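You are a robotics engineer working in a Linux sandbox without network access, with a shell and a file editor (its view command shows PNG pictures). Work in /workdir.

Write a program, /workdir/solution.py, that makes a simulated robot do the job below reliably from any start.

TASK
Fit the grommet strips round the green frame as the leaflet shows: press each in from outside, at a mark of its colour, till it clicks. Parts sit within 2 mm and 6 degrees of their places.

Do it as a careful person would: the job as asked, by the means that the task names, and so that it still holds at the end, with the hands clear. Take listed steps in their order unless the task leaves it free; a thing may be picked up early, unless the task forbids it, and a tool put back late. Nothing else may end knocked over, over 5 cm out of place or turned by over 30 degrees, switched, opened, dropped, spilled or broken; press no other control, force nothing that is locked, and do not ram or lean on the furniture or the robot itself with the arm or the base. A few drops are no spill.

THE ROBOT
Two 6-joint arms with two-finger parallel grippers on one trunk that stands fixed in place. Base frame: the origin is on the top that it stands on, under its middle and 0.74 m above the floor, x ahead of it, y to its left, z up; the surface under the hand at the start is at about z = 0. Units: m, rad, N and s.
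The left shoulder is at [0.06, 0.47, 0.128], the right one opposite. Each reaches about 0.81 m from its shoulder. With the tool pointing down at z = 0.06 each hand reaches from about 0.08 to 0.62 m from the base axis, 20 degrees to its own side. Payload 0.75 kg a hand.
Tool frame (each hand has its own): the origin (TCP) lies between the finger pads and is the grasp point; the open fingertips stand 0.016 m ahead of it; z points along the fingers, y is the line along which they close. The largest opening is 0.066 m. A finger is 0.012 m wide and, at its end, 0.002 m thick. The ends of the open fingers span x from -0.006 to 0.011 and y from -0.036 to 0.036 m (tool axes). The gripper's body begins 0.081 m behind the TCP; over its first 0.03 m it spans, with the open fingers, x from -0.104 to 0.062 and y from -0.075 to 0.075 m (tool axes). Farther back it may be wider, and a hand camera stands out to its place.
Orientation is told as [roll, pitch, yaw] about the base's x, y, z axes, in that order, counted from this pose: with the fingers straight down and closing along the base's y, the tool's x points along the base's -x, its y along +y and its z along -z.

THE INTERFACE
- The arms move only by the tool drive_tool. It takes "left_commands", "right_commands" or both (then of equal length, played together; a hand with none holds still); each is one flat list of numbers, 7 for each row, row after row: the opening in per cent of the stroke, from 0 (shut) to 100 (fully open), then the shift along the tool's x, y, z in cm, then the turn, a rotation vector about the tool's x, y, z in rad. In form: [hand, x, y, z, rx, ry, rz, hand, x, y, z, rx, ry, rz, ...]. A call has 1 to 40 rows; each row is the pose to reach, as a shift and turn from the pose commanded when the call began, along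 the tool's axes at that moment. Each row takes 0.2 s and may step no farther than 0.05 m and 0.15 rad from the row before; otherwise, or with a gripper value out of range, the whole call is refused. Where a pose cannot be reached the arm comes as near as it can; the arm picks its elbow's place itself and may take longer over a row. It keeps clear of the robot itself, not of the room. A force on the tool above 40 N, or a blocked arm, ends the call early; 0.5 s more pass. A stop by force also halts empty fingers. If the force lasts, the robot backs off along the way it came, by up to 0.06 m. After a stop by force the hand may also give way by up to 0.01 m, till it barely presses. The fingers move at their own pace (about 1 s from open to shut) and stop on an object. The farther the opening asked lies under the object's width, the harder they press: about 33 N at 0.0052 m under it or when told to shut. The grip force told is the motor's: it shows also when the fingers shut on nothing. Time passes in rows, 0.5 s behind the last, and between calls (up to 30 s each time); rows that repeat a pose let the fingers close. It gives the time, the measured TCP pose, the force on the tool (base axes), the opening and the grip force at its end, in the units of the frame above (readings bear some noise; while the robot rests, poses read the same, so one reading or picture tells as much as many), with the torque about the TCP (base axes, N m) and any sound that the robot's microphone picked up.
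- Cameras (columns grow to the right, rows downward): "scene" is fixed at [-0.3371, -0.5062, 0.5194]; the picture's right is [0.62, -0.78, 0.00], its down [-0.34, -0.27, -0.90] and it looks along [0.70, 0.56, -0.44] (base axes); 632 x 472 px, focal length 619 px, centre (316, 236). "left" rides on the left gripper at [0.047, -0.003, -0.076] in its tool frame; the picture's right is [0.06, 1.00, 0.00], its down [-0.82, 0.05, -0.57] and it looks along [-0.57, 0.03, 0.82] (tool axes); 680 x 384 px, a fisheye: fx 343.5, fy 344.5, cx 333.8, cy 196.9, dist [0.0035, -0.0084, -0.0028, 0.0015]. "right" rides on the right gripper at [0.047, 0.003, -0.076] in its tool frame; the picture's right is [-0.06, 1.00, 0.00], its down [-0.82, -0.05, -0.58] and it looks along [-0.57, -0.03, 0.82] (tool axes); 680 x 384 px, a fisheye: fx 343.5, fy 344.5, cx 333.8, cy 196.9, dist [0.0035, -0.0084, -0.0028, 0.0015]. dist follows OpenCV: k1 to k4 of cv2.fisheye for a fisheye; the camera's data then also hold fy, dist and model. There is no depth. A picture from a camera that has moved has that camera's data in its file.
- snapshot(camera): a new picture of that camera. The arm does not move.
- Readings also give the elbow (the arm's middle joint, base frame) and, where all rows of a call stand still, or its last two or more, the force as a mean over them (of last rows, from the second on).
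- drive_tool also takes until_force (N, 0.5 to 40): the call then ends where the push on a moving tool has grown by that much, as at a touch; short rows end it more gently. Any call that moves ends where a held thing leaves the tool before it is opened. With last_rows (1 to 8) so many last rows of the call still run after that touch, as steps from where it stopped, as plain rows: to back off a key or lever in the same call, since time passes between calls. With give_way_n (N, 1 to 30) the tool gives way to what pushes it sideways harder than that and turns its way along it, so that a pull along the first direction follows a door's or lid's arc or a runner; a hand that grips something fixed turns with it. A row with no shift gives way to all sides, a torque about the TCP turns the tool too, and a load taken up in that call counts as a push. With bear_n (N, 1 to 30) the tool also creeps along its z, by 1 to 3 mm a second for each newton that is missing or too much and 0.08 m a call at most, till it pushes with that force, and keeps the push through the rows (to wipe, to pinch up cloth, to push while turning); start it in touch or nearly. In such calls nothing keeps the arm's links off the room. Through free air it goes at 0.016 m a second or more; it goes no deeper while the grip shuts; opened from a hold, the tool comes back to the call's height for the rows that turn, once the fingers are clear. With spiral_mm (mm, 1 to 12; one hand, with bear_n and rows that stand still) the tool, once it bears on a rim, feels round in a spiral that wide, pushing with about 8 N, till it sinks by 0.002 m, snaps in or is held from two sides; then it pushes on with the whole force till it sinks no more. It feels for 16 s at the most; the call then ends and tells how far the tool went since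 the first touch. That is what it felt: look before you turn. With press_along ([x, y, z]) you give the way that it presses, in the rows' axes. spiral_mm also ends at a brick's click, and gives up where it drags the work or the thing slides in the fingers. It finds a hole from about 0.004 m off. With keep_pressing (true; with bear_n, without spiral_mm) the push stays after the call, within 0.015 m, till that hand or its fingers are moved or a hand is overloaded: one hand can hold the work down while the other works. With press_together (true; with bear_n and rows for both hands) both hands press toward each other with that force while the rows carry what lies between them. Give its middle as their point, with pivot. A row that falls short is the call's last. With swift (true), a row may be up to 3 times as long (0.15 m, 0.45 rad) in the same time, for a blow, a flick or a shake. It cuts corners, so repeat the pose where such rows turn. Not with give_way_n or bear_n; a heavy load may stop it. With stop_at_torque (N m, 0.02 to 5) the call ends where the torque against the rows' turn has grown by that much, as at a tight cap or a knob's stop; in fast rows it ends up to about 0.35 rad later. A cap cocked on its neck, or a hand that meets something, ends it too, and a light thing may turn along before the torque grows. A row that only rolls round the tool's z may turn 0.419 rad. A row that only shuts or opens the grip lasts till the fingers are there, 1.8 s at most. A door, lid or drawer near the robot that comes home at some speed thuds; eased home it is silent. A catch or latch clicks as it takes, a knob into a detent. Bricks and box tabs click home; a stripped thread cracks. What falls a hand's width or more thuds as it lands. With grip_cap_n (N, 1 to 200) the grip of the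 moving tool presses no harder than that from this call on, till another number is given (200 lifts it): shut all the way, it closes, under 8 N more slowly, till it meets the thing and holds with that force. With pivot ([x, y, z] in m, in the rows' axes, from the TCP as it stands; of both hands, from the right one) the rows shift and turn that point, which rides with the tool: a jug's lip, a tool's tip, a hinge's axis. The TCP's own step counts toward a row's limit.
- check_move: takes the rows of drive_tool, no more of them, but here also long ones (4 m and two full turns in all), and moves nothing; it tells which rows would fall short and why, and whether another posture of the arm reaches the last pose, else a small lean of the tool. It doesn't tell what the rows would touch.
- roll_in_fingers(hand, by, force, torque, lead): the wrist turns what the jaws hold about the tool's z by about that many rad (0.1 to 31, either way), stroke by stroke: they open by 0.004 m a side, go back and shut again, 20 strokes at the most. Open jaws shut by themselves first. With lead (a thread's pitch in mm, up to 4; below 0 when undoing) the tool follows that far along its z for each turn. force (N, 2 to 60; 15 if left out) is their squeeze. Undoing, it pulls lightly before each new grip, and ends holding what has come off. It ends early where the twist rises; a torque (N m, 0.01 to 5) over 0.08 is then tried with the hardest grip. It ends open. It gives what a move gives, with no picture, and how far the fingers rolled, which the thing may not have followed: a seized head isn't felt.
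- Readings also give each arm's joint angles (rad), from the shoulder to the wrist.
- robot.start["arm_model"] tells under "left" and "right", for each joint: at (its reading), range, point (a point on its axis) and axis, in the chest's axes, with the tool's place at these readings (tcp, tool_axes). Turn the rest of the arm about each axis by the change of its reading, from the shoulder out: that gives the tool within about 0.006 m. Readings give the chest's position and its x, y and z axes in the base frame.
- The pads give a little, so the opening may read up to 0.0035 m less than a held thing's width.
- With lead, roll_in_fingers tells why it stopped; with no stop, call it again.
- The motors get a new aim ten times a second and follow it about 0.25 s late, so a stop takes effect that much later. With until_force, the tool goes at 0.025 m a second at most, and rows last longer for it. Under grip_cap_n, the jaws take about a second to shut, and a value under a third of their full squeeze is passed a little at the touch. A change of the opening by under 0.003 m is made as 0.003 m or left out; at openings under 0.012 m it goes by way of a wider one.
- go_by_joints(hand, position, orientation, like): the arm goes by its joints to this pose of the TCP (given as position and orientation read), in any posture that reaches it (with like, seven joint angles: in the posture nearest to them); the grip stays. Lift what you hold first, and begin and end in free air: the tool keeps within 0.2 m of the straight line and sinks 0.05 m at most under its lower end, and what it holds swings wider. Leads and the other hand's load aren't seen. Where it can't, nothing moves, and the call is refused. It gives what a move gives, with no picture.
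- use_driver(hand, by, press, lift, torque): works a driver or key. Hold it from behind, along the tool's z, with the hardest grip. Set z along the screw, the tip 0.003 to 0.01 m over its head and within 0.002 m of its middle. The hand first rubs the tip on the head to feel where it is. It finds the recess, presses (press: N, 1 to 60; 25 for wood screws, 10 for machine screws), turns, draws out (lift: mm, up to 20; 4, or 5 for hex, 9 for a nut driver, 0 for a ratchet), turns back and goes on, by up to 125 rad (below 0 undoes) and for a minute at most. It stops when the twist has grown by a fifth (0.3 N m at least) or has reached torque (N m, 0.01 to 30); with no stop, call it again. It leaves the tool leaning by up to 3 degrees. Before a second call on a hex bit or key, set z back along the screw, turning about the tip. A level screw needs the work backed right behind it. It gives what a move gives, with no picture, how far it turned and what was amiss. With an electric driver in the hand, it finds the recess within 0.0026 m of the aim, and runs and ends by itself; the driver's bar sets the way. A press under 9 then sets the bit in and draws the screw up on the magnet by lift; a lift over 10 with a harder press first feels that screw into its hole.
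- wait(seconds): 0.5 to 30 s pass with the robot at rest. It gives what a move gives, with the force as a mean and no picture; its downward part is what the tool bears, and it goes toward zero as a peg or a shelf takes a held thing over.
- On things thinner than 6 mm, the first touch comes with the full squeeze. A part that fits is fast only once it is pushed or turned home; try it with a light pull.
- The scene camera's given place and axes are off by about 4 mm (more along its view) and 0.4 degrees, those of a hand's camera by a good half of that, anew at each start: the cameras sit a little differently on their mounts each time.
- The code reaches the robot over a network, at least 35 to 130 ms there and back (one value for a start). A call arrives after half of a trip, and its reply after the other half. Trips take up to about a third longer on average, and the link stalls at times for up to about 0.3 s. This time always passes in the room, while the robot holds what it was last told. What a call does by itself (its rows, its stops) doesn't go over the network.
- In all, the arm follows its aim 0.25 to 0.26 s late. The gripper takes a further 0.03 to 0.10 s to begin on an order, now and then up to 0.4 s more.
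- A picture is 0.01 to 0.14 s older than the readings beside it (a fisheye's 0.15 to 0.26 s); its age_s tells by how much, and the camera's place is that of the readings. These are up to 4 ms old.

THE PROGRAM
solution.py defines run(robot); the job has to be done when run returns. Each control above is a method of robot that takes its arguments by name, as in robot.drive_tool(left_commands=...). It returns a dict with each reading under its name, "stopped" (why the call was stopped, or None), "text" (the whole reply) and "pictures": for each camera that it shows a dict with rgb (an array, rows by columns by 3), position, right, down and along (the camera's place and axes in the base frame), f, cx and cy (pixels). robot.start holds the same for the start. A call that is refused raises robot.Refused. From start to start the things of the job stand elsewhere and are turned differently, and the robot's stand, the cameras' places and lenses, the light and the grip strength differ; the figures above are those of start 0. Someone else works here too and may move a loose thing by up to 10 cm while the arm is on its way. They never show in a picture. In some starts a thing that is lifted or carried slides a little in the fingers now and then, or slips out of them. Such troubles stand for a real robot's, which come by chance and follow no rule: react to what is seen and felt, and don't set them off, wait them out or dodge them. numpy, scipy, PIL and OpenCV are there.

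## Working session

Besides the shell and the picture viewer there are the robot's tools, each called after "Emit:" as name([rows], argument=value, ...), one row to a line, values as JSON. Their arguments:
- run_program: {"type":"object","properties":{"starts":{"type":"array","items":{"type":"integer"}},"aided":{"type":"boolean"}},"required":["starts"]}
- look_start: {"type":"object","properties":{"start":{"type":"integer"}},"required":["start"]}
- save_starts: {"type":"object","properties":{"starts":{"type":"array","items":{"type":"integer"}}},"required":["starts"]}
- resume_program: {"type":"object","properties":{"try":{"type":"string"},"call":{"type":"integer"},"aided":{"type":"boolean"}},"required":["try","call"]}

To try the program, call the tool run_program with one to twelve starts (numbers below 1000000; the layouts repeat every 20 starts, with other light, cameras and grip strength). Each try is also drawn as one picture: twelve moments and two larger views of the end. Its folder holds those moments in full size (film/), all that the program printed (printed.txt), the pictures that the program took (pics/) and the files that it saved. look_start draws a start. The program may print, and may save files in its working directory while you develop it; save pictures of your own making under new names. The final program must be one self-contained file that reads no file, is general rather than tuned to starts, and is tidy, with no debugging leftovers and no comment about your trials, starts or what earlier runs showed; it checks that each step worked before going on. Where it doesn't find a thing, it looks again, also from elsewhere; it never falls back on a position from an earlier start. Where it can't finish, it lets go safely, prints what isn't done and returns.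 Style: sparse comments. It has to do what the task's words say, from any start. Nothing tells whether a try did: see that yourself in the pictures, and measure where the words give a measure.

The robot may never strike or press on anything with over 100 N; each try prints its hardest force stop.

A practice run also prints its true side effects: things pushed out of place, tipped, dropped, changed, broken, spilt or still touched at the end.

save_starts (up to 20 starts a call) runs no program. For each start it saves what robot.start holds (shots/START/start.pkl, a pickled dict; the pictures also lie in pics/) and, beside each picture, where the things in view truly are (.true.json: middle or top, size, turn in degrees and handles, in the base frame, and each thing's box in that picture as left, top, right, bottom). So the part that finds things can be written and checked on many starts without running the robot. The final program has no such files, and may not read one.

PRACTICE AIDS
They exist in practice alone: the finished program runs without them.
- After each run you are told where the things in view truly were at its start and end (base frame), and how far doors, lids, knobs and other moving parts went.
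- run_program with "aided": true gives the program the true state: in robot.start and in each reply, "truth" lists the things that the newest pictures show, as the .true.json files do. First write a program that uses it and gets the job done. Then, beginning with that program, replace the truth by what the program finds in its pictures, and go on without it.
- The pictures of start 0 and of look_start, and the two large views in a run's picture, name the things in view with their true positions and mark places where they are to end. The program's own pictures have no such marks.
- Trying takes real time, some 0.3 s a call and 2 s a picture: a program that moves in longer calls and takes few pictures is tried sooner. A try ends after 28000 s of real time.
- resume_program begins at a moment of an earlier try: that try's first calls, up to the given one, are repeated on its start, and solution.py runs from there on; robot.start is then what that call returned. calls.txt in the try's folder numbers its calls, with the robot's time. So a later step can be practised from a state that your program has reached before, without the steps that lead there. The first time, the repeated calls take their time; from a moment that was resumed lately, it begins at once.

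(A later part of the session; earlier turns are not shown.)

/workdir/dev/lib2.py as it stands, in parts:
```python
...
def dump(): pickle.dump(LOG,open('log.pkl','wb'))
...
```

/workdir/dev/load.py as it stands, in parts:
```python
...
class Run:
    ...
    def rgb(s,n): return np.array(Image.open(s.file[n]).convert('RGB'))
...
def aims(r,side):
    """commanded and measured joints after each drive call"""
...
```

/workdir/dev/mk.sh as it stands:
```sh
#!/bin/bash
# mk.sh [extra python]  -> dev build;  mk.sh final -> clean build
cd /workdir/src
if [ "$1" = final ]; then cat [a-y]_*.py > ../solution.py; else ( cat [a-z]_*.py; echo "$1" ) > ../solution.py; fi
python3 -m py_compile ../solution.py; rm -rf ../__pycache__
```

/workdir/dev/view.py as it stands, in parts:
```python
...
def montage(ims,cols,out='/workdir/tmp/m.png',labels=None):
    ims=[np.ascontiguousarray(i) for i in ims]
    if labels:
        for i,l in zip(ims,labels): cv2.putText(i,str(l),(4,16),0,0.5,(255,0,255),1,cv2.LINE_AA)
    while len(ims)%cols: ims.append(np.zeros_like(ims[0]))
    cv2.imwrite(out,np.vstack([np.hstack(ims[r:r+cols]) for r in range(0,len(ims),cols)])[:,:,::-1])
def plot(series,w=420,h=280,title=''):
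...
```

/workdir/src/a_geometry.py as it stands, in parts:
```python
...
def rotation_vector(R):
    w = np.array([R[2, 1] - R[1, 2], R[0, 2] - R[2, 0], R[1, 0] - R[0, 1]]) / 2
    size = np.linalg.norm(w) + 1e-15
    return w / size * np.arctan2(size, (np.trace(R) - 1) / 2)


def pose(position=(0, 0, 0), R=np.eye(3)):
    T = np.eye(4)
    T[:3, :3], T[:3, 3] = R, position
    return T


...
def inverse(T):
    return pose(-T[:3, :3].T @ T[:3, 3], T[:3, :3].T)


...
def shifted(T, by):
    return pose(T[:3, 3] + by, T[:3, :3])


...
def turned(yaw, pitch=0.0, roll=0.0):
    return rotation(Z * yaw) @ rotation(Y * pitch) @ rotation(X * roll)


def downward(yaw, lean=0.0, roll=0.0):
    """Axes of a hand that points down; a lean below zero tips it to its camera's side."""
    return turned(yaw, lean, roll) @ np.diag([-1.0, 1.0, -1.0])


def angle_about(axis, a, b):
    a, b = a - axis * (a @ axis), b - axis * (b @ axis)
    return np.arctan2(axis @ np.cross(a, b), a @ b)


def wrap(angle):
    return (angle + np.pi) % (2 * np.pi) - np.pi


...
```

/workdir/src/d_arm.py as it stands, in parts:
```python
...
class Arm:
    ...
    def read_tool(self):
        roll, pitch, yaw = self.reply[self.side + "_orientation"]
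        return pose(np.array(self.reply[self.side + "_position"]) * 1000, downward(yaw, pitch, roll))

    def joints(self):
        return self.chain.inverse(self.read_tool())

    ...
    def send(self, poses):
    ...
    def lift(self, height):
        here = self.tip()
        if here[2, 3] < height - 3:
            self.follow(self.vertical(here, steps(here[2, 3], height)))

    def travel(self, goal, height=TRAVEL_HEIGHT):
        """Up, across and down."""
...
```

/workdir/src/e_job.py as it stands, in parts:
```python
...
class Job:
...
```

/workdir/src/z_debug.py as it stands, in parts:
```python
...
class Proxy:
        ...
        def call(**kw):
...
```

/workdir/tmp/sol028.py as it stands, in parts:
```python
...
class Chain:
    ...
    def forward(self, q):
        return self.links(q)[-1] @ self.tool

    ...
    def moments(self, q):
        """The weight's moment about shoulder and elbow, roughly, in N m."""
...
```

```bash
cd /workdir; sed -n '/=====/,$p' runs/030_start0/trace.txt | grep -v "frame . True" | cut -c1-150 | head -150
```

```text
  24   56.2 ===== black 35 frame [347.35  95.07  -0.28]
  24   56.2    ways [('r', -0.15), ('r', -0.05), ('r', -0.25), ('r', 0.05)]
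  24   56.2    PICK
  24   56.2     plan_grip b[ 435 -133    9] 2/-0 ('right', -0.15)
  26   64.8     come [ 2.24 -2.25 -3.04] trim [  5 -10   7   4  -6   1]
  27   64.8     spot [-5.69  0.77  3.45 -0.23 -0.27  0.37] 0.49
  28   68.0     come [-0.52  0.25  0.13] trim [  4 -10   7   4  -6   1]
  29   68.0     spot [-0.38  0.05  0.16  0.54  0.25  0.52] 0.54
  30   69.9      advance [-1.34  1.21 -1.49] F [6.  5.1 5.9]
  31   72.1     grip r 0.00 -> 0.00
  32   74.9     grip r 49.84 -> 49.60
  32   74.9     TROUBLE pick the fingers did not close on the strip's ends
  32   74.9   RECOVER
  33   76.9 FAILED 35
  33   76.9 ===== black -35 frame [347.35  95.07  -0.28]
  33   76.9    ways [('r', -0.15), ('r', -0.05), ('r', -0.25), ('r', 0.05)]
  33   76.9    PICK
  33   76.9     plan_grip b[ 429 -133   13] 3/-0 ('right', -0.15)
  35   82.2     come [ 1.37 -1.82 -3.33] trim [ 3 -9  4  5 -3 -1]
  36   82.2     spot False 0.23
  36   82.2     SEARCH_ROUND
  38   86.0      strips 3 b[ 435 -221   10] 3/-0 b[ 387 -140   13] 3/23 b[ 436 -105    9] -9/-1
  38   86.0    PICK
  38   86.0     plan_grip b[ 436 -105    9] -9/-1 ('right', -0.05)
  40   93.7     come [ 1.24 -1.1  -4.81] trim [  1 -11   3   6   2   1]
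  41   93.7     spot [-1.99 -0.39  3.51 -0.49  1.42 -0.02] 0.41
  42   97.7     come [ 0.45 -1.01  0.83] trim [  1 -11   5   8  -3  -1]
  43  101.1     come [ 0.12 -0.38 -0.62] trim [  2 -11   4   6  -2  -1]
  44  102.8      advance [-0.17  0.41 -0.34] F [1.1 0.  1.8]
  45  104.8     grip r 0.00 -> 34.80
  47  106.2      held [-7.14  0.06 -4.24] lean -0.05 lead -0.81 d [ 0.27 -0.07  0.21  0.07 -0.51 -0.01] 240.00 1.00
  47  106.2   INSERT right -35
  49  111.1     held [-7.24  0.05 -4.1 ] lean -0.05 lead -0.97 d [ 0.11  0.02 -0.14 -0.11  0.02 -0.01] 231.00 0.96
  51  114.7    come [-3.06 -2.16 -6.82] trim [  0 -12  -3  13  -4  -3]
  52  117.1    come [-0.43 -0.14 -0.52] trim [  2 -13  -3  11  -5  -1]
  53  117.1     held [-7.13  0.05 -4.29] lean -0.04 lead -0.75 d [-0.13 -0.    0.22  0.07 -0.19  0.01] 240.00 1.00
  53  117.1    REL tips [-13.06   0.05  -0.71] [ 0.33 -0.16  0.06] TRUE [-13.1  -0.4  -1. ] yaw -0 tilt 90
  54  119.6      advance [ 0.52 -0.82 -0.15] F [ -5.7 -12.1  -1.1]
  55  119.6     REL tips [-3.24 -0.15 -0.36] [-0.13  0.03 -0.04] TRUE [-3.9  0.   0. ] yaw -0 tilt 89
  56  120.9      advance [-3.05 -0.95  0.15] F [ -8.2 -16.4  -0.3]
  57  120.9     REL tips [-1.78 -0.42 -0.25] [-0.02  0.72 -0.06] TRUE [-1.7 -0.4  0. ] yaw -0 tilt 89
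  58  122.0      advance [-4.   -0.97  0.15] F [ -9.8 -18.5  -0.2]
  59  122.0     REL tips [-1.43 -0.31 -0.28] [-0.01  1.02 -0.07] TRUE [-1.7 -0.4  0. ] yaw -0 tilt 89
  59  122.0    PUSH gap 2.00 lead -0.75 lean -0.04
  60  124.4    grip r 43.84 -> 43.80
  61  126.6    PRESS_HOME
  61  126.6     pinch right [ 0.  0. -1.]
  63  133.2     grip r 32.00 -> 31.80
  64  136.2     come [ 0.63 -0.08 -6.06] trim [ -5 -13   1  14   1  -1]
  65  136.2     STRIP TRUE [-2.6 -0.7  0. ] yaw -0 tilt 91
  66  140.1     come [ 0.23 -0.63 -0.27] trim [ -4 -11  -3  14   4   0]
  67  141.7      advance [ 0.41 -0.72 -0.86] F [1.  2.6 2.5]
  68  143.7      !! heard: snap
  68  143.7     grip r 0.00 -> 12.60
  69  146.1     grip r 32.00 -> 31.60
  70  147.6 DONE -35
  70  147.6 ===== black -29 frame [347.12  95.73  -0.25]
  70  147.6    ways [('r', -0.15), ('r', -0.05), ('r', -0.25), ('r', 0.05)]
  70  147.6    PICK
  70  147.6     plan_grip b[ 389 -135   10] 3/-0 ('right', -0.15)
  73  158.7     come [ 2.02 -1.41 -2.75] trim [  2 -10   6   8  -3  -3]
  74  158.7     spot [-4.22 -4.2   2.55  0.3   0.31 -0.3 ] 0.67
  75  161.5     come [-0.48 -0.06  0.43] trim [ 1 -8  4  9 -3 -4]
  76  161.5     spot [-0.04  0.31  0.3   0.2  -0.19  0.29] 0.48
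  77  163.3      advance [-0.52  0.19 -0.01] F [1.4 1.7 3.9]
  78  165.3     grip r 0.00 -> 34.80
  80  166.8      held [-5.69  0.09 -3.88] lean -0.15 lead -0.57 d [ 0.76 -0.07 -0.27 -0.04 -0.15  0.15] 201.00 0.93
  80  166.8   INSERT right -29
  82  171.7     held [-5.75  0.04 -3.79] lean -0.14 lead -0.53 d [ 0.02  0.04 -0.03  0.06 -0.71 -0.03] 207.00 0.97
  84  175.3    come [-2.16 -2.42 -8.38] trim [ -3 -11 -10  14   2  -1]
  85  177.7    come [-0.13 -0.28 -0.14] trim [ -4 -10 -11  16   3  -4]
  86  177.7     held [-5.9   0.07 -3.56] lean -0.15 lead -0.86 d [ 0.19 -0.02 -0.3  -0.08  0.77  0.01] 213.00 1.00
  86  177.7    REL tips [-12.76  -0.4   -0.75] [-0.23  0.78 -0.09] TRUE [-12.3  -1.2  -1. ] yaw 0 tilt 89
  87  180.2    come [-0.13  0.93  0.79] trim [ -5 -11  -8  17  -1  -5]
  88  180.2     held [-5.95  0.05 -3.48] lean -0.15 lead -0.93 d [ 0.05  0.01 -0.07  0.08 -0.05  0.02] 210.00 0.99
  88  180.2    REL tips [-12.63   1.36   0.77] [-0.06 -0.06 -0.04] TRUE [-12.4   0.2   1. ] yaw -1 tilt 90
  89  182.8    come [ 0.27  0.17 -0.17] trim [ -5 -12  -8  17  -1  -5]
  90  182.8     held [-5.92  0.06 -3.53] lean -0.15 lead -0.88 d [-0.04 -0.01  0.05 -0.03 -0.02 -0.03] 210.00 0.99
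  90  182.8    REL tips [-12.25   0.66  -0.1 ] [-0.   -0.07 -0.07] TRUE [-12.4   0.2   0. ] yaw 0 tilt 90
  91  184.6      advance [-0.05 -0.26 -0.12] F [ -5.4 -11.2  -1.5]
  92  184.6     REL tips [-4.13 -0.24  0.04] [-0.03 -0.01 -0.07] TRUE [-3.8 -0.7  0. ] yaw 0 tilt 90
  93  185.9      advance [-2.47 -0.36 -0.32] F [ -7.1 -15.7   0.5]
  94  185.9     REL tips [-1.73  0.14 -0.29] [-0.16  0.41  0.03] TRUE [-1.7  0.1  0. ] yaw 0 tilt 90
  95  187.0      advance [-4.18 -0.36 -0.22] F [ -8.3 -16.6   0.1]
  96  187.0     REL tips [-1.62  0.25 -0.17] [-0.22  0.63  0.06] TRUE [-1.7  0.1  0. ] yaw 0 tilt 89
  96  187.0    PUSH gap 2.18 lead -0.88 lean -0.15
  97  190.2    grip r 43.84 -> 43.80
  98  192.4    PRESS_HOME
  98  192.4     pinch right [ 0.  0. -1.]
 100  199.0     grip r 32.00 -> 31.80
 101  202.2     come [ 0.99 -0.45 -7.22] trim [ -3 -13  -1  11   3   1]
 102  202.2     STRIP TRUE [-2.4 -0.6  0. ] yaw 0 tilt 90
 103  206.1     come [ 0.32 -0.43  0.06] trim [ -2 -13  -2  11   3  -1]
 104  207.7      advance [0.72 0.41 0.37] F [0.7 2.  4.2]
 105  209.8      !! heard: snap
 105  209.8     grip r 0.00 -> 12.60
 106  212.0     grip r 32.00 -> 31.60
 107  213.4 DONE -29
 107  213.4 ===== black -23 frame [347.6   95.74  -0.27]
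 107  213.4    ways [('r', -0.15), ('r', -0.05), ('r', -0.25), ('r', 0.05)]
 107  213.4    PICK
 107  213.4     plan_grip b[ 439 -297   10] 3/0 ('right', -0.15)
 109  222.7     come [ 1.23 -1.13 -1.08] trim [ 4 -4  1 -1  2  1]
 110  222.7     spot [-4.16 -5.    5.41  0.69 22.06 -0.22] 0.48
 110  222.7    PICK
 110  222.7     plan_grip b[ 435 -302   15] 3/22 ('right', -0.15)
 112  229.1     come [ 1.57  0.08 -0.78] trim [-1 -7  9  4 -4 -3]
 113  229.1     spot [  1.49   0.27  -2.36  -0.08 -22.57  -0.04] 0.80
 113  229.1    PICK
 113  229.1     plan_grip b[ 436 -302   12] 3/-0 ('right', -0.15)
 115  235.4     come [ 0.67 -0.3  -0.93] trim [ 0 -4  2  4  1 -4]
 116  235.4     spot [ 0.06  0.09  0.36  0.    0.21 -0.2 ] 0.39
 117  237.4      advance [ 1.22 -0.09  0.16] F [2.5 0.4 3.1]
 118  239.6     grip r 0.00 -> 34.80
 120  241.0      held [-4.06  0.13 -2.94] lean -0.14 lead 0.91 d [-0.07 -0.13 -0.32 -0.07 -0.35 -0.03] 201.00 0.93
 120  241.0   INSERT right -23
 122  247.2     held [-3.9   0.04 -3.25] lean -0.15 lead 1.11 d [-0.16  0.1   0.29 -0.11  0.14  0.01] 159.00 0.74
 124  251.1    come [  0.44  -2.8  -11.54] trim [ -2 -17  -8  13   2  -2]
 125  254.1    come [-1.62 -0.03  0.53] trim [ -5 -17  -7  16  -1  -5]
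 126  254.1     held [-4.11  0.08 -2.86] lean -0.15 lead 0.82 d [ 0.22 -0.06 -0.39  0.04 -0.01 -0.21] 216.00 1.00
 126  254.1    REL tips [-14.17   0.24  -0.18] [-0.13 -0.12 -0.21] TRUE [-13.2  -0.9  -1. ] yaw -1 tilt 90
 127  255.7      advance [-3.91  0.05  0.34] F [ -6.7 -17.9  -1.6]
 128  255.7     REL tips [-8.32  0.3   0.27] [-0.4   0.42  0.04] TRUE [-7.9 -0.1  0. ] yaw 0 tilt 89
 128  255.7    PUSH gap 8.51 lead 0.82 lean -0.15
 129  258.9    come [0.7  0.15 0.86] trim [ -4 -17  -6  15  -1  -3]
 130  261.7    come [ 0.88 -0.79 -0.35] trim [ -3 -17  -7  14  -1  -2]
 131  261.7     held [-4.18  0.09 -2.74] lean -0.15 lead 0.70 d [ 0.07 -0.01 -0.13  0.    0.17  0.02] 213.00 0.99
 131  261.7    REL tips [-11.6   -0.72  -0.52] [-0.04  0.27 -0.05] TRUE [-11.3  -1.3  -1. ] yaw 0 tilt 90
 132  264.6    come [-0.17 -0.05 -0.2 ] trim [ -4 -17  -6  16  -2  -3]
 133  264.6     held [-4.23  0.09 -2.67] lean -0.15 lead 0.62 d [ 0.06  0.   -0.08 -0.01  0.09  0.02] 213.00 0.99
 133  264.6    REL tips [-13.25   0.03  -0.13] [-0.13 -0.01 -0.03] TRUE [-12.2  -1.1   0. ] yaw 0 tilt 90
 134  266.2      advance [-4.17 -0.15 -0.09] F [ -6.9 -19.3  -2.1]
 135  266.2     REL tips [-8.46  0.43  0.01] [-0.45  0.38  0.03] TRUE [-7.9 -0.1  0. ] yaw 0 tilt 90
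 135  266.2    PUSH gap 8.77 lead 0.62 lean -0.15
 136  269.4    come [ 0.1  -0.16 -0.17] trim [ -4 -16  -8  16   0  -3]
 137  272.2    come [ 0.37 -0.25  0.44] trim [ -3 -16  -8  15   0  -2]
 138  272.2     held [-4.21  0.07 -2.69] lean -0.15 lead 0.62 d [-0.01  0.01  0.01  0.14  0.16 -0.05] 201.00 0.93
 138  272.2    REL tips [-12.39   0.43   1.08] [ 0.28  0.23 -0.09] TRUE [-12.   -0.1   1. ] yaw 0 tilt 90
 139  273.6      advance [-5.07  0.78  0.3 ] F [ -7.4 -19.   -0.2]
 140  273.6     REL tips [-9.47  1.07  0.98] [-0.14  0.63  0.17] TRUE [-8.8  0.1  1. ] yaw 0 tilt 90
 140  273.6    PUSH gap 9.67 lead 0.62 lean -0.15
 141  276.7    come [0.56 0.2  0.48] trim [ -2 -17  -6  14  -2  -2]
 142  279.5    come [-0.53  0.23 -0.42] trim [ -3 -16  -7  14  -1  -2]
 143  279.5     held [-4.16  0.09 -2.76] lean -0.14 lead 0.75 d [-0.07 -0.01  0.11 -0.09 -0.48  0.05] 216.00 1.00
 143  279.5    REL tips [-13.47   0.52  -0.83] [-0.03 -0.51  0.07] TRUE [-13.    0.1  -1. ] yaw 0 tilt 90
 144  281.1      advance [-5.08  0.89 -0.36] F [ -7.4 -19.1  -1.5]
 145  281.1     REL tips [-9.61  1.15 -1.06] [-0.35  0.23  0.18] TRUE [-8.8  0.1 -1. ] yaw 0 tilt 89
 145  281.1    PUSH gap 9.68 lead 0.75 lean -0.14
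 146  284.3    come [-0.59  0.1   0.55] trim [ -3 -15 -10  14   2  -4]
 147  286.9    come [-0.08  0.18  0.35] trim [ -3 -16  -8  14   0  -3]
```

```bash
cd /workdir; sed -n '/^ 147 /,$p' runs/030_start0/trace.txt | grep -A1 "advance" | grep -v "^--" | cut -c1-130 | head -30; cd dev; cat > t41.py <<'EOF'
from load import *
r=Run(sys.argv[1]); ims=[]
for n in map(int,sys.argv[2:]):
    ims.append(cv2.resize((255*(r.rgb(n)/255)**.6).astype(np.uint8)[135:215,270:405],None,fx=4,fy=4,interpolation=cv2.INTER_CUBIC))
montage(ims,2,labels=sys.argv[2:])
EOF
python3 t41.py 030 126 128 135 140 55 59
```

```text
 149  288.4      advance [-4.8   0.51 -0.43] F [ -6.7 -16.   -2.1]
 150  288.4      frame r True [ 0.2  -0.11 -0.01 -0.04 -0.    0.01] 70.00 0.99 m2 0
 154  295.9      advance [-5.63  1.47 -0.05] F [ -6.8 -19.3  -1.2]
 155  295.9      frame r True [-0.23  0.11 -0.1   0.01  0.06 -0.02] 77.00 0.96 m2 0
 161  306.4      advance [-6.23  2.73 -0.01] F [ -6.2 -16.5  -1.1]
 162  306.4     REL tips [-10.84   3.64  -0.44] [-0.05  0.6   0.26] TRUE [-10.1   3.5  -1. ] yaw 0 tilt 90
 166  313.9      advance [-3.86  0.98  0.34] F [ -6.8 -18.6  -2.3]
 167  313.9      frame r True [-0.02 -0.04 -0.07 -0.03 -0.    0.03] 67.00 0.97 m2 0
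```

View /workdir/tmp/m.png

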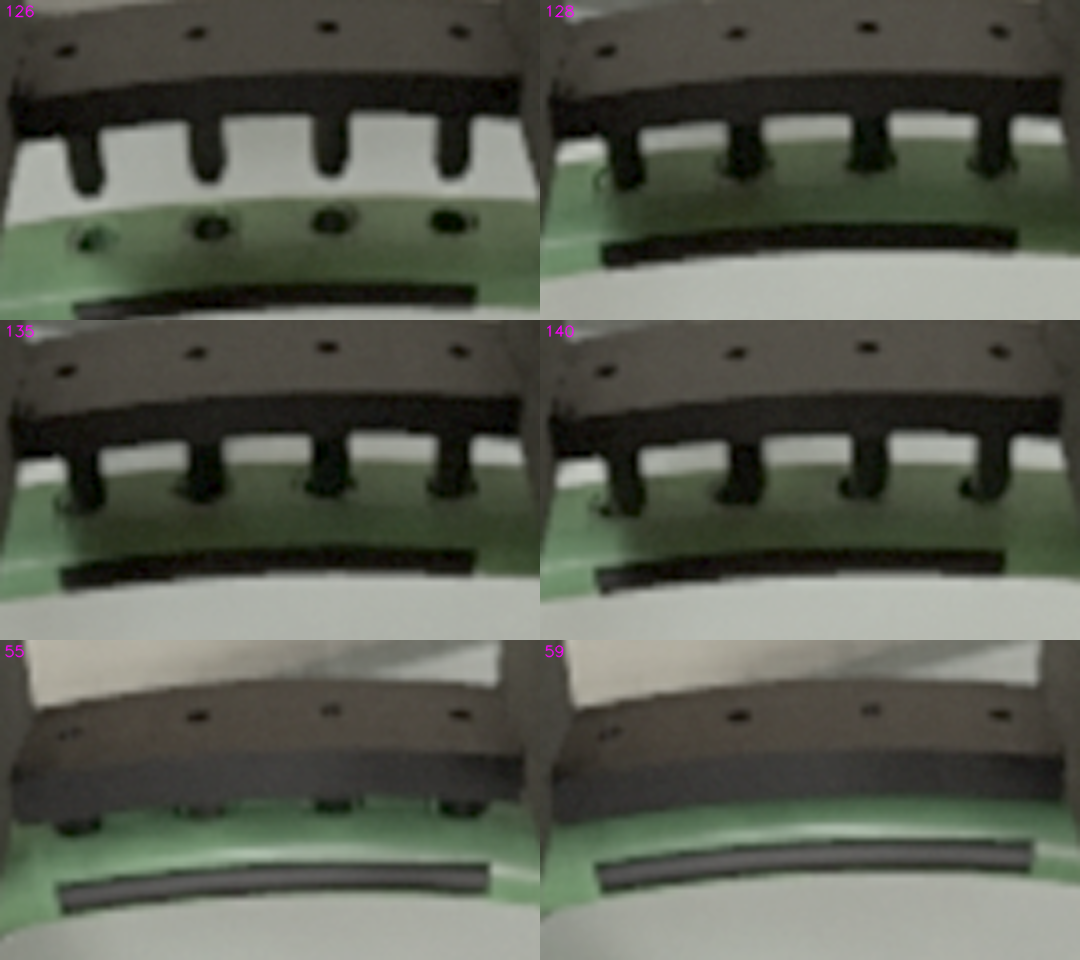

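```bash
cd /workdir/dev; cat > t43.py <<'EOF'
from load import *
def jac(ch,q):
    T=ch.forward(q); J=np.zeros((6,6))
    for i in range(6):
        d=np.zeros(6); d[i]=1e-5; U=ch.forward(q+d); J[:3,i]=(U-T)[:3,3]/1e-5/1000; J[3:,i]=rotation_vector(U[:3,:3]@T[:3,:3].T)/1e-5
    return J
ims=[]
for side in ('right','left'):
  D=[];Tq=[];M=[]
  for name in sys.argv[1:]:
    r=Run(name); ch,A=aims(r,side)
    for n,(qc,qm,F) in A.items():
        rep=r.call[n][4]; W=np.r_[F,rep[side+'_torque']]
        D.append(wrap(qc-qm)); Tq.append(-jac(ch,qm).T@W); M.append(ch.moments(qm))
  D=np.array(D);Tq=np.array(Tq);M=np.array(M)
  for j in range(6):
    ok=np.abs(D[:,j])<.06
    A=np.c_[D[ok,j],np.ones(ok.sum()),M[ok]]; c=np.linalg.lstsq(A,Tq[ok,j],rcond=None)[0]; print(side,j,len(D),'K %.1f'%c[0],c[1:],'res %.3f'%np.std(A@c-Tq[ok,j]),'zero-force lag mrad %.1f'%(-(c[1]+M.mean(0)@c[2:])/c[0]*1000))
    if side=='right': ims.append(plot([(D[ok,j]*1000,Tq[ok,j])],330,220,'j%d'%j))
montage(ims,3)
EOF
python3 t43.py 030 028 027
```

```text
right 0 245 K 30.7 [-0.64  0.02  0.13] res 0.296 zero-force lag mrad -1.1
right 1 245 K 78.8 [10.34  0.04 -2.73] res 1.288 zero-force lag mrad -6.8
right 2 245 K 165.0 [ 4.64 -0.48 -0.38] res 1.273 zero-force lag mrad 2.1
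right 3 245 K -5.2 [ 1.32  0.01 -0.37] res 0.165 zero-force lag mrad 10.3
right 4 245 K -15.1 [10.11 -0.45 -1.94] res 1.217 zero-force lag mrad -32.3
right 5 245 K 8.1 [ 0.36  0.   -0.1 ] res 0.052 zero-force lag mrad -2.7
left 0 661 K 62.5 [ 1.78  0.05 -0.59] res 0.389 zero-force lag mrad 1.8
left 1 661 K 4.6 [ 5.19  0.31 -1.98] res 1.402 zero-force lag mrad -13.2
left 2 661 K 175.3 [-3.38 -0.57  2.39] res 1.723 zero-force lag mrad -7.2
left 3 661 K 9.0 [-0.21 -0.07  0.24] res 0.265 zero-force lag mrad -17.1
left 4 661 K -36.7 [-9.11 -0.3   3.31] res 1.760 zero-force lag mrad 32.0
left 5 661 K 9.0 [ 0.35  0.02 -0.13] res 0.055 zero-force lag mrad 1.8
```

View /workdir/tmp/m.png

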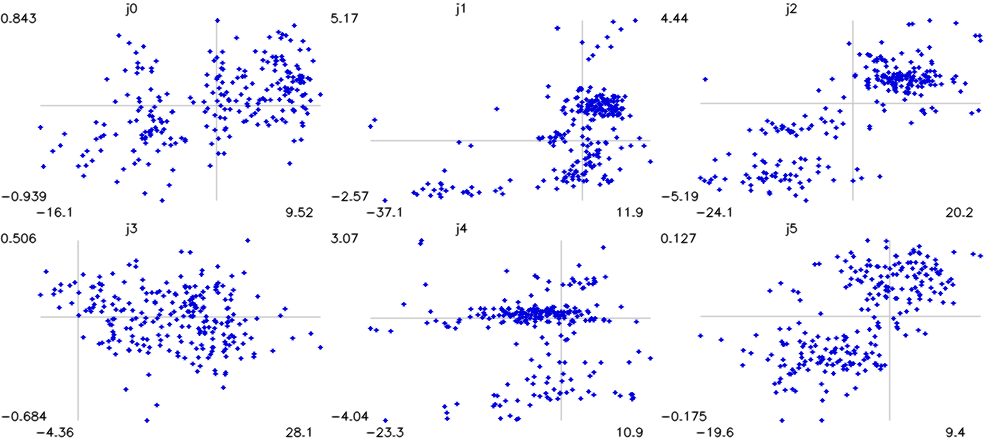

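```bash
cd /workdir/dev; cat > t44.py <<'EOF'
from load import *
exec(open('t43.py').read().split('ims=[]')[0])
for side in ('right','left'):
  D=[];Fv=[];Tw=[];M=[]
  for name in sys.argv[1:]:
    r=Run(name); ch,A=aims(r,side)
    for n,(qc,qm,F) in A.items():
        rep=r.call[n][4]; J=jac(ch,qm)
        D.append(wrap(qc-qm)); Fv.append(-J[:3].T@F); Tw.append(-J[3:].T@np.array(rep[side+'_torque'])); M.append(ch.moments(qm))
  D,Fv,Tw,M=map(np.array,(D,Fv,Tw,M))
  for j in range(6):
    ok=np.abs(D[:,j])<.06
    A=np.c_[Fv[ok,j],Tw[ok,j],np.ones(ok.sum()),M[ok]]; c=np.linalg.lstsq(A,D[ok,j]*1000,rcond=None)[0]; print(side,j,'mrad per Nm (F part, T part), const, moments',c,'res %.2f of %.2f'%(np.std(A@c-D[ok,j]*1000),np.std(D[ok,j]*1000)))
r=Run('030'); ch,A=aims(r,'right')
for n in (52,54,56,58,89,91,93,95,125,127,132,134,139,144,161): print(n,wrap(A[n][0]-A[n][1])*1000,A[n][2],r.call[n][4]['right_torque'])
r=Run('028'); ch,A=aims(r,'left')
for n in (54,56,58,60,62): print(n,wrap(A[n][0]-A[n][1])*1000,A[n][2],r.call[n][4]['left_torque'])
EOF
python3 t44.py 030 028 027
```

```text
right 0 mrad per Nm (F part, T part), const, moments [  6.68 -20.53  42.7    0.08 -11.67] res 4.20 of 6.35
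right 1 mrad per Nm (F part, T part), const, moments [ 3.17  8.22 -9.23 -0.16  2.09] res 7.88 of 9.17
right 2 mrad per Nm (F part, T part), const, moments [  3.05 -11.97  17.53   1.24  -6.85] res 5.79 of 10.37
right 3 mrad per Nm (F part, T part), const, moments [-6.16 -2.65  1.63  1.7  -0.91] res 5.68 of 6.23
right 4 mrad per Nm (F part, T part), const, moments [ 0.21 17.89 -8.25 -1.29  4.17] res 5.32 of 5.92
right 5 mrad per Nm (F part, T part), const, moments [414.43  49.46 -18.04   0.25   3.57] res 4.08 of 5.40
left 0 mrad per Nm (F part, T part), const, moments [ 10.61  -8.97 -21.11  -1.03   8.37] res 4.75 of 8.39
left 1 mrad per Nm (F part, T part), const, moments [  1.67  30.81  88.89  -0.31 -24.  ] res 10.63 of 11.93
left 2 mrad per Nm (F part, T part), const, moments [ 2.18 -4.75  0.86  2.46 -6.02] res 6.31 of 8.62
left 3 mrad per Nm (F part, T part), const, moments [  4.16  14.03  78.49   2.97 -27.21] res 6.17 of 7.62
left 4 mrad per Nm (F part, T part), const, moments [ 0.18 29.28  6.82 -2.16  3.39] res 5.81 of 6.91
left 5 mrad per Nm (F part, T part), const, moments [-1221.58    40.74   -34.69    -2.27    14.24] res 3.95 of 6.25
52 [ 6.31  0.53 -8.23  7.73 -4.15  3.46] [ -6.3 -10.6  -0.9] [0.06, 0.0, 0.09]
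54 [ 5.97 -0.8  -5.49 11.28 -3.43  2.65] [ -5.7 -12.1  -1.1] [0.09, 0.01, 0.05]
56 [  7.35   2.74 -10.06  12.97 -14.21   3.07] [ -8.2 -16.4  -0.3] [0.19, 0.0, 0.12]
58 [  7.72   1.25  -7.41  13.35 -21.42   2.5 ] [ -9.8 -18.5  -0.2] [0.18, 0.04, 0.11]
89 [ -9.27   0.54 -11.9   19.38   0.25  -9.01] [ -4.3 -10.4  -1. ] [0.04, -0.05, -0.05]
91 [ -9.23   2.06 -14.08  20.43   1.17  -9.3 ] [ -5.4 -11.2  -1.5] [0.05, -0.05, -0.04]
93 [-10.3    4.18 -17.37  18.06  -5.32  -7.44] [ -7.1 -15.7   0.5] [0.11, -0.12, -0.03]
95 [-11.38   6.84 -21.08  17.07  -8.27  -8.18] [ -8.3 -16.6   0.1] [0.17, -0.09, -0.06]
125 [-10.04  -1.67 -12.2   19.15  -1.7  -10.4 ] [ -4.2 -14.5  -1. ] [-0.09, 0.03, -0.11]
127 [-14.3   -3.17  -8.    15.95 -13.95 -11.78] [ -6.7 -17.9  -1.6] [0.06, -0.09, -0.12]
132 [ -8.95  -2.74 -10.75  20.74  -1.88  -8.46] [ -3.4 -14.7  -2.6] [0.07, -0.06, -0.08]
134 [-13.92  -3.07  -9.03  17.13 -13.89  -9.77] [ -6.9 -19.3  -2.1] [0.11, -0.11, -0.11]
139 [-12.65   1.96 -16.11   9.14  -5.44  -6.97] [ -7.4 -19.   -0.2] [0.07, 0.06, -0.13]
144 [-15.85  -1.13 -13.2   16.86  -7.4  -10.83] [ -7.4 -19.1  -1.5] [0.1, -0.1, -0.11]
161 [-15.     0.61 -14.44   5.55  -3.81  -7.07] [ -6.2 -16.5  -1.1] [0.09, 0.03, -0.1]
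54 [  7.96 -22.26  11.42  -6.99  -6.37  10.09] [ 11.7 -11.4   0.7] [0.07, 0.01, -0.01]
56 [  8.88 -18.99   7.13  -3.73   4.78   7.95] [ 11.7 -11.3  -3.7] [0.06, 0.03, -0.08]
58 [ 10.2  -15.01   1.34   0.43  18.     6.64] [ 8.1 -6.6 -4.4] [-0.02, -0.13, -0.15]
60 [ 11.13 -11.12  -4.28   5.6   30.24   3.72] [ 11.1 -10.   -6. ] [0.19, -0.15, -0.16]
62 [-0.46 -8.07 -4.92  1.   25.18  5.31] [ 5.4 -6.3 -6.9] [-0.01, -0.25, -0.14]
```

```bash
cd /workdir/dev; cat > /workdir/tmp/x1.py <<'EOF'
def _run(robot):
    job = Job(robot); arm = job.right; out = []
    for spot in ((330, -60), (190, -120)):
        yaw = angle_about(Z, X, np.r_[spot, 0] - arm.chain.shoulder)
        arm.opening = 0
        arm.travel(pose([*spot, 30], downward(yaw)))
        for i in range(30):
            z0 = arm.read_tool()[2, 3]; arm.send([shifted(arm.aim, -Z * 3)] * 2)
            if i > 3 and arm.reply['right_force'][2] > 16: break
        base = arm.aim; rad = turned(yaw) @ X; tan = np.cross(Z, rad)
        for name, d in (('tan', tan), ('rad', rad)):
            for a in (0, 3, 6, 9, 12, 6, 0, -3, -6, -9, -12, -6, 0):
                arm.send([shifted(base, d * a)] * 3); w = robot.wait(seconds=1.0); arm.reply = w
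                F = np.array(w['right_force']); B = np.c_[rad, tan, Z]
                out.append((spot, name, a, (arm.read_tool() - base)[:3, 3] @ B, F @ B, wrap(arm.chain.inverse(arm.aim) - arm.joints()) * 1000, arm.joints()))
        arm.lift(60)
    pickle.dump(out, open('x.pkl', 'wb'))
EOF
./mk.sh "$(cat /workdir/tmp/x1.py)"
```

```text
(no output)
```

Emit:
run_program(starts=[0])

```text
start 0: the program ran to its end; ended at 175 s after 124 calls; force stops 0; side effects: none; picture: runs/031_start0/film.png
truly, at the start (base frame, m): frame jig middle [0.34, 0.309, 0.049], turned -90.0 degrees; short grommet strip middle [0.278, -0.312, 0.013], turned -87.0 degrees; short grommet strip middle [0.275, -0.25, 0.013], turned -87.0 degrees; medium grommet strip middle [0.336, -0.309, 0.013], turned -87.0 degrees; medium grommet strip middle [0.333, -0.247, 0.013], turned -87.0 degrees; long grommet strip middle [0.393, -0.295, 0.013], turned -87.0 degrees; long grommet strip middle [0.388, -0.213, 0.013], turned -87.0 degrees; long grommet strip middle [0.384, -0.131, 0.013], turned -87.0 degrees; long grommet strip middle [0.438, -0.292, 0.013], turned -87.0 degrees; long grommet strip middle [0.433, -0.21, 0.013], turned -87.0 degrees; long grommet strip middle [0.428, -0.129, 0.013], turned -87.0 degrees; medium grommet strip middle [0.329, -0.185, 0.013], turned -87.0 degrees; medium grommet strip middle [0.326, -0.123, 0.013], turned -87.0 degrees; short grommet strip middle [0.271, -0.188, 0.013], turned -87.0 degrees; short grommet strip middle [0.268, -0.127, 0.013], turned -87.0 degrees; grommet strip board middle [0.34, -0.216, 0.006], turned -87.0 degrees
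truly, at the end (base frame, m): frame jig middle [0.34, 0.309, 0.049], turned -90.0 degrees; short grommet strip middle [0.278, -0.312, 0.013], turned -87.0 degrees; short grommet strip middle [0.275, -0.25, 0.013], turned -87.0 degrees; medium grommet strip middle [0.336, -0.309, 0.013], turned -87.0 degrees; medium grommet strip middle [0.333, -0.247, 0.013], turned -87.0 degrees; long grommet strip middle [0.393, -0.295, 0.013], turned -87.0 degrees; long grommet strip middle [0.388, -0.213, 0.013], turned -87.0 degrees; long grommet strip middle [0.384, -0.131, 0.013], turned -87.0 degrees; long grommet strip middle [0.438, -0.292, 0.013], turned -87.0 degrees; long grommet strip middle [0.433, -0.21, 0.013], turned -87.0 degrees; long grommet strip middle [0.428, -0.129, 0.013], turned -87.0 degrees; medium grommet strip middle [0.329, -0.185, 0.013], turned -87.0 degrees; medium grommet strip middle [0.326, -0.123, 0.013], turned -87.0 degrees; short grommet strip middle [0.271, -0.188, 0.013], turned -87.0 degrees; short grommet strip middle [0.268, -0.127, 0.013], turned -87.0 degrees; grommet strip board middle [0.34, -0.216, 0.006], turned -87.0 degrees
calls 124 sim 175.1 real 72 cpu 0 done 0 troubles 0
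```

```bash
cd /workdir; python3 -c "
import pickle,glob,numpy as np
np.set_printoptions(precision=1,suppress=True,linewidth=200)
for e in pickle.load(open(sorted(glob.glob('runs/*/x.pkl'))[-1],'rb')): print(e[1],e[2],e[3],e[4],e[5])"
```

```text
tan 0 [ 2.  -6.3 19.3] [-11.6  -2.9  20.7] [  7.9  30.8  14.7  12.8 -27.8   5.1]
tan 3 [ 2.  -6.4 19. ] [-12.5  -3.2  20.2] [ 14.2  30.3  14.5  13.  -27.1   9.3]
tan 6 [ 2.  -6.4 18.9] [-14.7  -4.4  20.1] [ 19.4  30.3  14.1  15.2 -26.7  12.8]
tan 9 [ 1.9 -6.4 18.9] [-14.9  -4.6  20.8] [ 25.4  30.9  13.1  15.3 -26.4  12.7]
tan 12 [ 1.8 -6.3 19. ] [-20.5  -6.2  20.3] [ 30.6  31.6  12.   17.6 -26.1  14.1]
tan 6 [ 1.8 -6.4 18.9] [-13.9  -2.9  20.9] [ 18.7  30.9  13.   17.3 -26.4   2.2]
tan 0 [ 1.4 -7.2 17.3] [-12.4  -1.5  17.9] [  8.1  28.9  10.7  17.2 -24.    0.7]
tan -3 [ 1.7 -7.8  2.9] [-1.1 -0.4  1.9] [ 4.1  0.9  8.7 15.2 -5.9  0.1]
tan -6 [ 1.6 -8.   1.5] [-2.   1.6  1.6] [-1.7 -2.2  9.2 15.1 -5.3 -5.7]
tan -9 [ 1.4 -8.4  1.1] [-1.8  0.4  0.6] [-7.  -1.9  7.2 15.1 -3.6 -8.9]
tan -12 [  1.3 -11.9   0.9] [-1.4  1.   1.2] [-6.  -3.2  8.8 15.1 -5.7 -7.9]
tan -6 [  1.2 -11.7   0.5] [-0.1 -1.1  2.5] [ 5.8 -3.   7.1 15.3 -3.2  1.8]
tan 0 [ 1.2 -5.3  0.2] [-1.  -0.2  1.8] [ 5.  -3.2  6.3 15.3 -2.5 -1. ]
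rad 0 [ 1.  -5.  -0.1] [-1.1 -0.9  1.2] [ 4.5 -4.3  7.3 15.3 -4.3 -0.5]
rad 3 [ 0.7 -4.9 -1. ] [-10.2   0.1   0.3] [ 4.9  2.7 -8.6 13.2  0.6  0.8]
rad 6 [ 3.4 -4.5 -0.9] [-12.1   0.3   1.1] [ 3.4  0.4 -4.2 15.2 -6.5 -2.4]
rad 9 [ 4.6 -5.  -2.8] [-14.2  -1.   -0.5] [ 4.4 -0.9 -8.9 15.3 -7.5 -1.2]
rad 12 [ 4.7 -5.1 -3.5] [-22.1  -0.3   1.8] [  4.4  -0.  -13.4  15.4 -15.9   2. ]
rad 6 [ 5.8 -5.1 -4.5] [ 6.  -1.5  1.3] [  4.6 -15.7  11.8  15.3 -11.4   0.9]
rad 0 [ 1.6 -4.5 -4.7] [12.8 -0.8  0.2] [  5.1 -16.8  13.   10.8  -3.7  -6.3]
rad -3 [-1.2 -4.3 -5. ] [11.6 -0.  -0.1] [  4.8 -17.7  13.4  10.9  -3.1  -6.6]
rad -6 [-4.5 -4.2 -6. ] [10.7 -0.3 -0.8] [  4.6 -18.8  11.5  10.9  -1.2  -6. ]
rad -9 [-7.3 -4.2 -6. ] [11.5 -0.9 -0.3] [  3.7 -20.7  14.7  13.1  -4.5  -6.8]
rad -12 [-9.9 -4.2 -6. ] [11.  -0.4 -1.9] [  3.8 -21.9  16.7  13.2  -5.3  -6.8]
rad -6 [-8.2 -4.1 -2.2] [-8.7 -0.3 -1.5] [ 3.6 -2.9 -3.2 13.1 -4.4 -6.8]
rad 0 [-1.9 -3.8 -0.4] [-10.6   0.2   0.2] [ 2.9  2.1 -5.5 13.  -2.1 -7.2]
tan 0 [ 2.5 -2.   9. ] [-2.2  0.9 17.2] [ -0.9  18.4   8.8  14.8 -15.5  -1.8]
tan 3 [ 2.5 -2.1  9.1] [-3.6 -1.3 16.6] [  6.2  19.6   7.4  17.5 -13.3  -1.3]
tan 6 [ 2.5 -2.1  9.1] [-3.6 -2.3 16.3] [ 13.1  19.7   7.2  20.1 -13.3  -2. ]
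tan 9 [ 2.5 -2.1  9.1] [-5.  -3.2 16. ] [ 20.   19.8   7.   22.8 -13.4   0.2]
tan 12 [ 2.4 -2.1  9.1] [-5.1 -4.8 19.1] [ 26.5  20.2   6.3  26.7 -13.3   0.3]
tan 6 [ 2.5 -2.   9.1] [-4.6 -2.2 17.9] [ 10.2  19.7   7.1  26.4 -13.5  -9.8]
tan 0 [ 2.5 -2.   9.1] [-3.2  0.9 15.8] [ -3.   19.6   7.3  19.8 -13.3 -12. ]
tan -3 [ 2.5 -2.   9. ] [-4.8  1.8 16.4] [ -8.9  19.5   7.2  14.6 -12.8  -9.7]
tan -6 [ 2.6 -1.9  9. ] [-4.8  3.3 16.7] [-15.3  19.3   7.4  10.7 -12.9  -8.7]
tan -9 [ 2.6 -1.9  9. ] [-3.   5.6 16.4] [-22.2  19.4   7.2   8.  -12.8 -11. ]
tan -12 [ 2.6 -1.9  9. ] [-5.4  6.7 16.1] [-28.6  19.6   7.    4.1 -12.7 -10.9]
tan -6 [ 2.6 -2.   9. ] [-5.1  2.6 15.7] [-12.4  19.2   7.6   4.4 -13.    0. ]
tan 0 [ 2.5 -2.1  9. ] [-5.3  1.6 16.5] [  0.9  19.4   7.3  11.  -12.9   0.4]
rad 0 [ 2.5 -2.1  9. ] [-6.   0.9 17.1] [ -0.1  19.4   7.3  13.5 -12.9  -2.3]
rad 3 [ 2.6 -2.   9. ] [-11.    0.6  18. ] [ -0.3  24.2  -0.7  13.5 -14.8  -2.3]
rad 6 [ 2.8 -2.   9. ] [-16.6   0.7  20.7] [ -0.5  26.7  -5.   13.4 -21.9  -2.3]
rad 9 [ 2.9 -2.   9. ] [-20.7   0.8  23. ] [ -0.3  30.4 -11.4  13.3 -26.3  -2.1]
rad 12 [ 3. -2.  9.] [-25.4   0.7  26.2] [ -0.5  32.6 -15.4  13.2 -34.4  -2. ]
rad 6 [ 2.9 -2.   9. ] [-10.2   0.3  25.4] [ -0.3  21.6   3.   13.3 -33.8  -2. ]
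rad 0 [ 2.6 -2.   9. ] [-2.7  1.5 20.1] [ -0.2  17.   11.1  13.5 -18.3  -2.3]
rad -3 [ 2.5 -2.   9.1] [ 0.8  1.  16.9] [-0.3 16.7 12.3 13.6 -6.1 -0.6]
rad -6 [ 2.3 -2.1  9.1] [ 3.8  1.1 16. ] [-0.1 13.1 18.1 13.7 -1.4 -0.5]
rad -9 [ 2.2 -2.   9.2] [ 8.6  0.7 11.6] [-0.2 11.1 21.8 13.8  7.  -0.8]
rad -12 [ 2.1 -2.   9.2] [11.1 -0.  10.7] [-0.1  7.2 27.9 13.8 11.7 -0.8]
rad -6 [ 2.2 -2.   9.2] [-1.1  0.3 12. ] [-0.3 16.7 12.7 13.7  6.4 -0.8]
rad 0 [ 2.5 -2.1  9.1] [-7.8  1.6 15. ] [-0.1 21.2  4.9 13.5 -9.3 -0.3]
```

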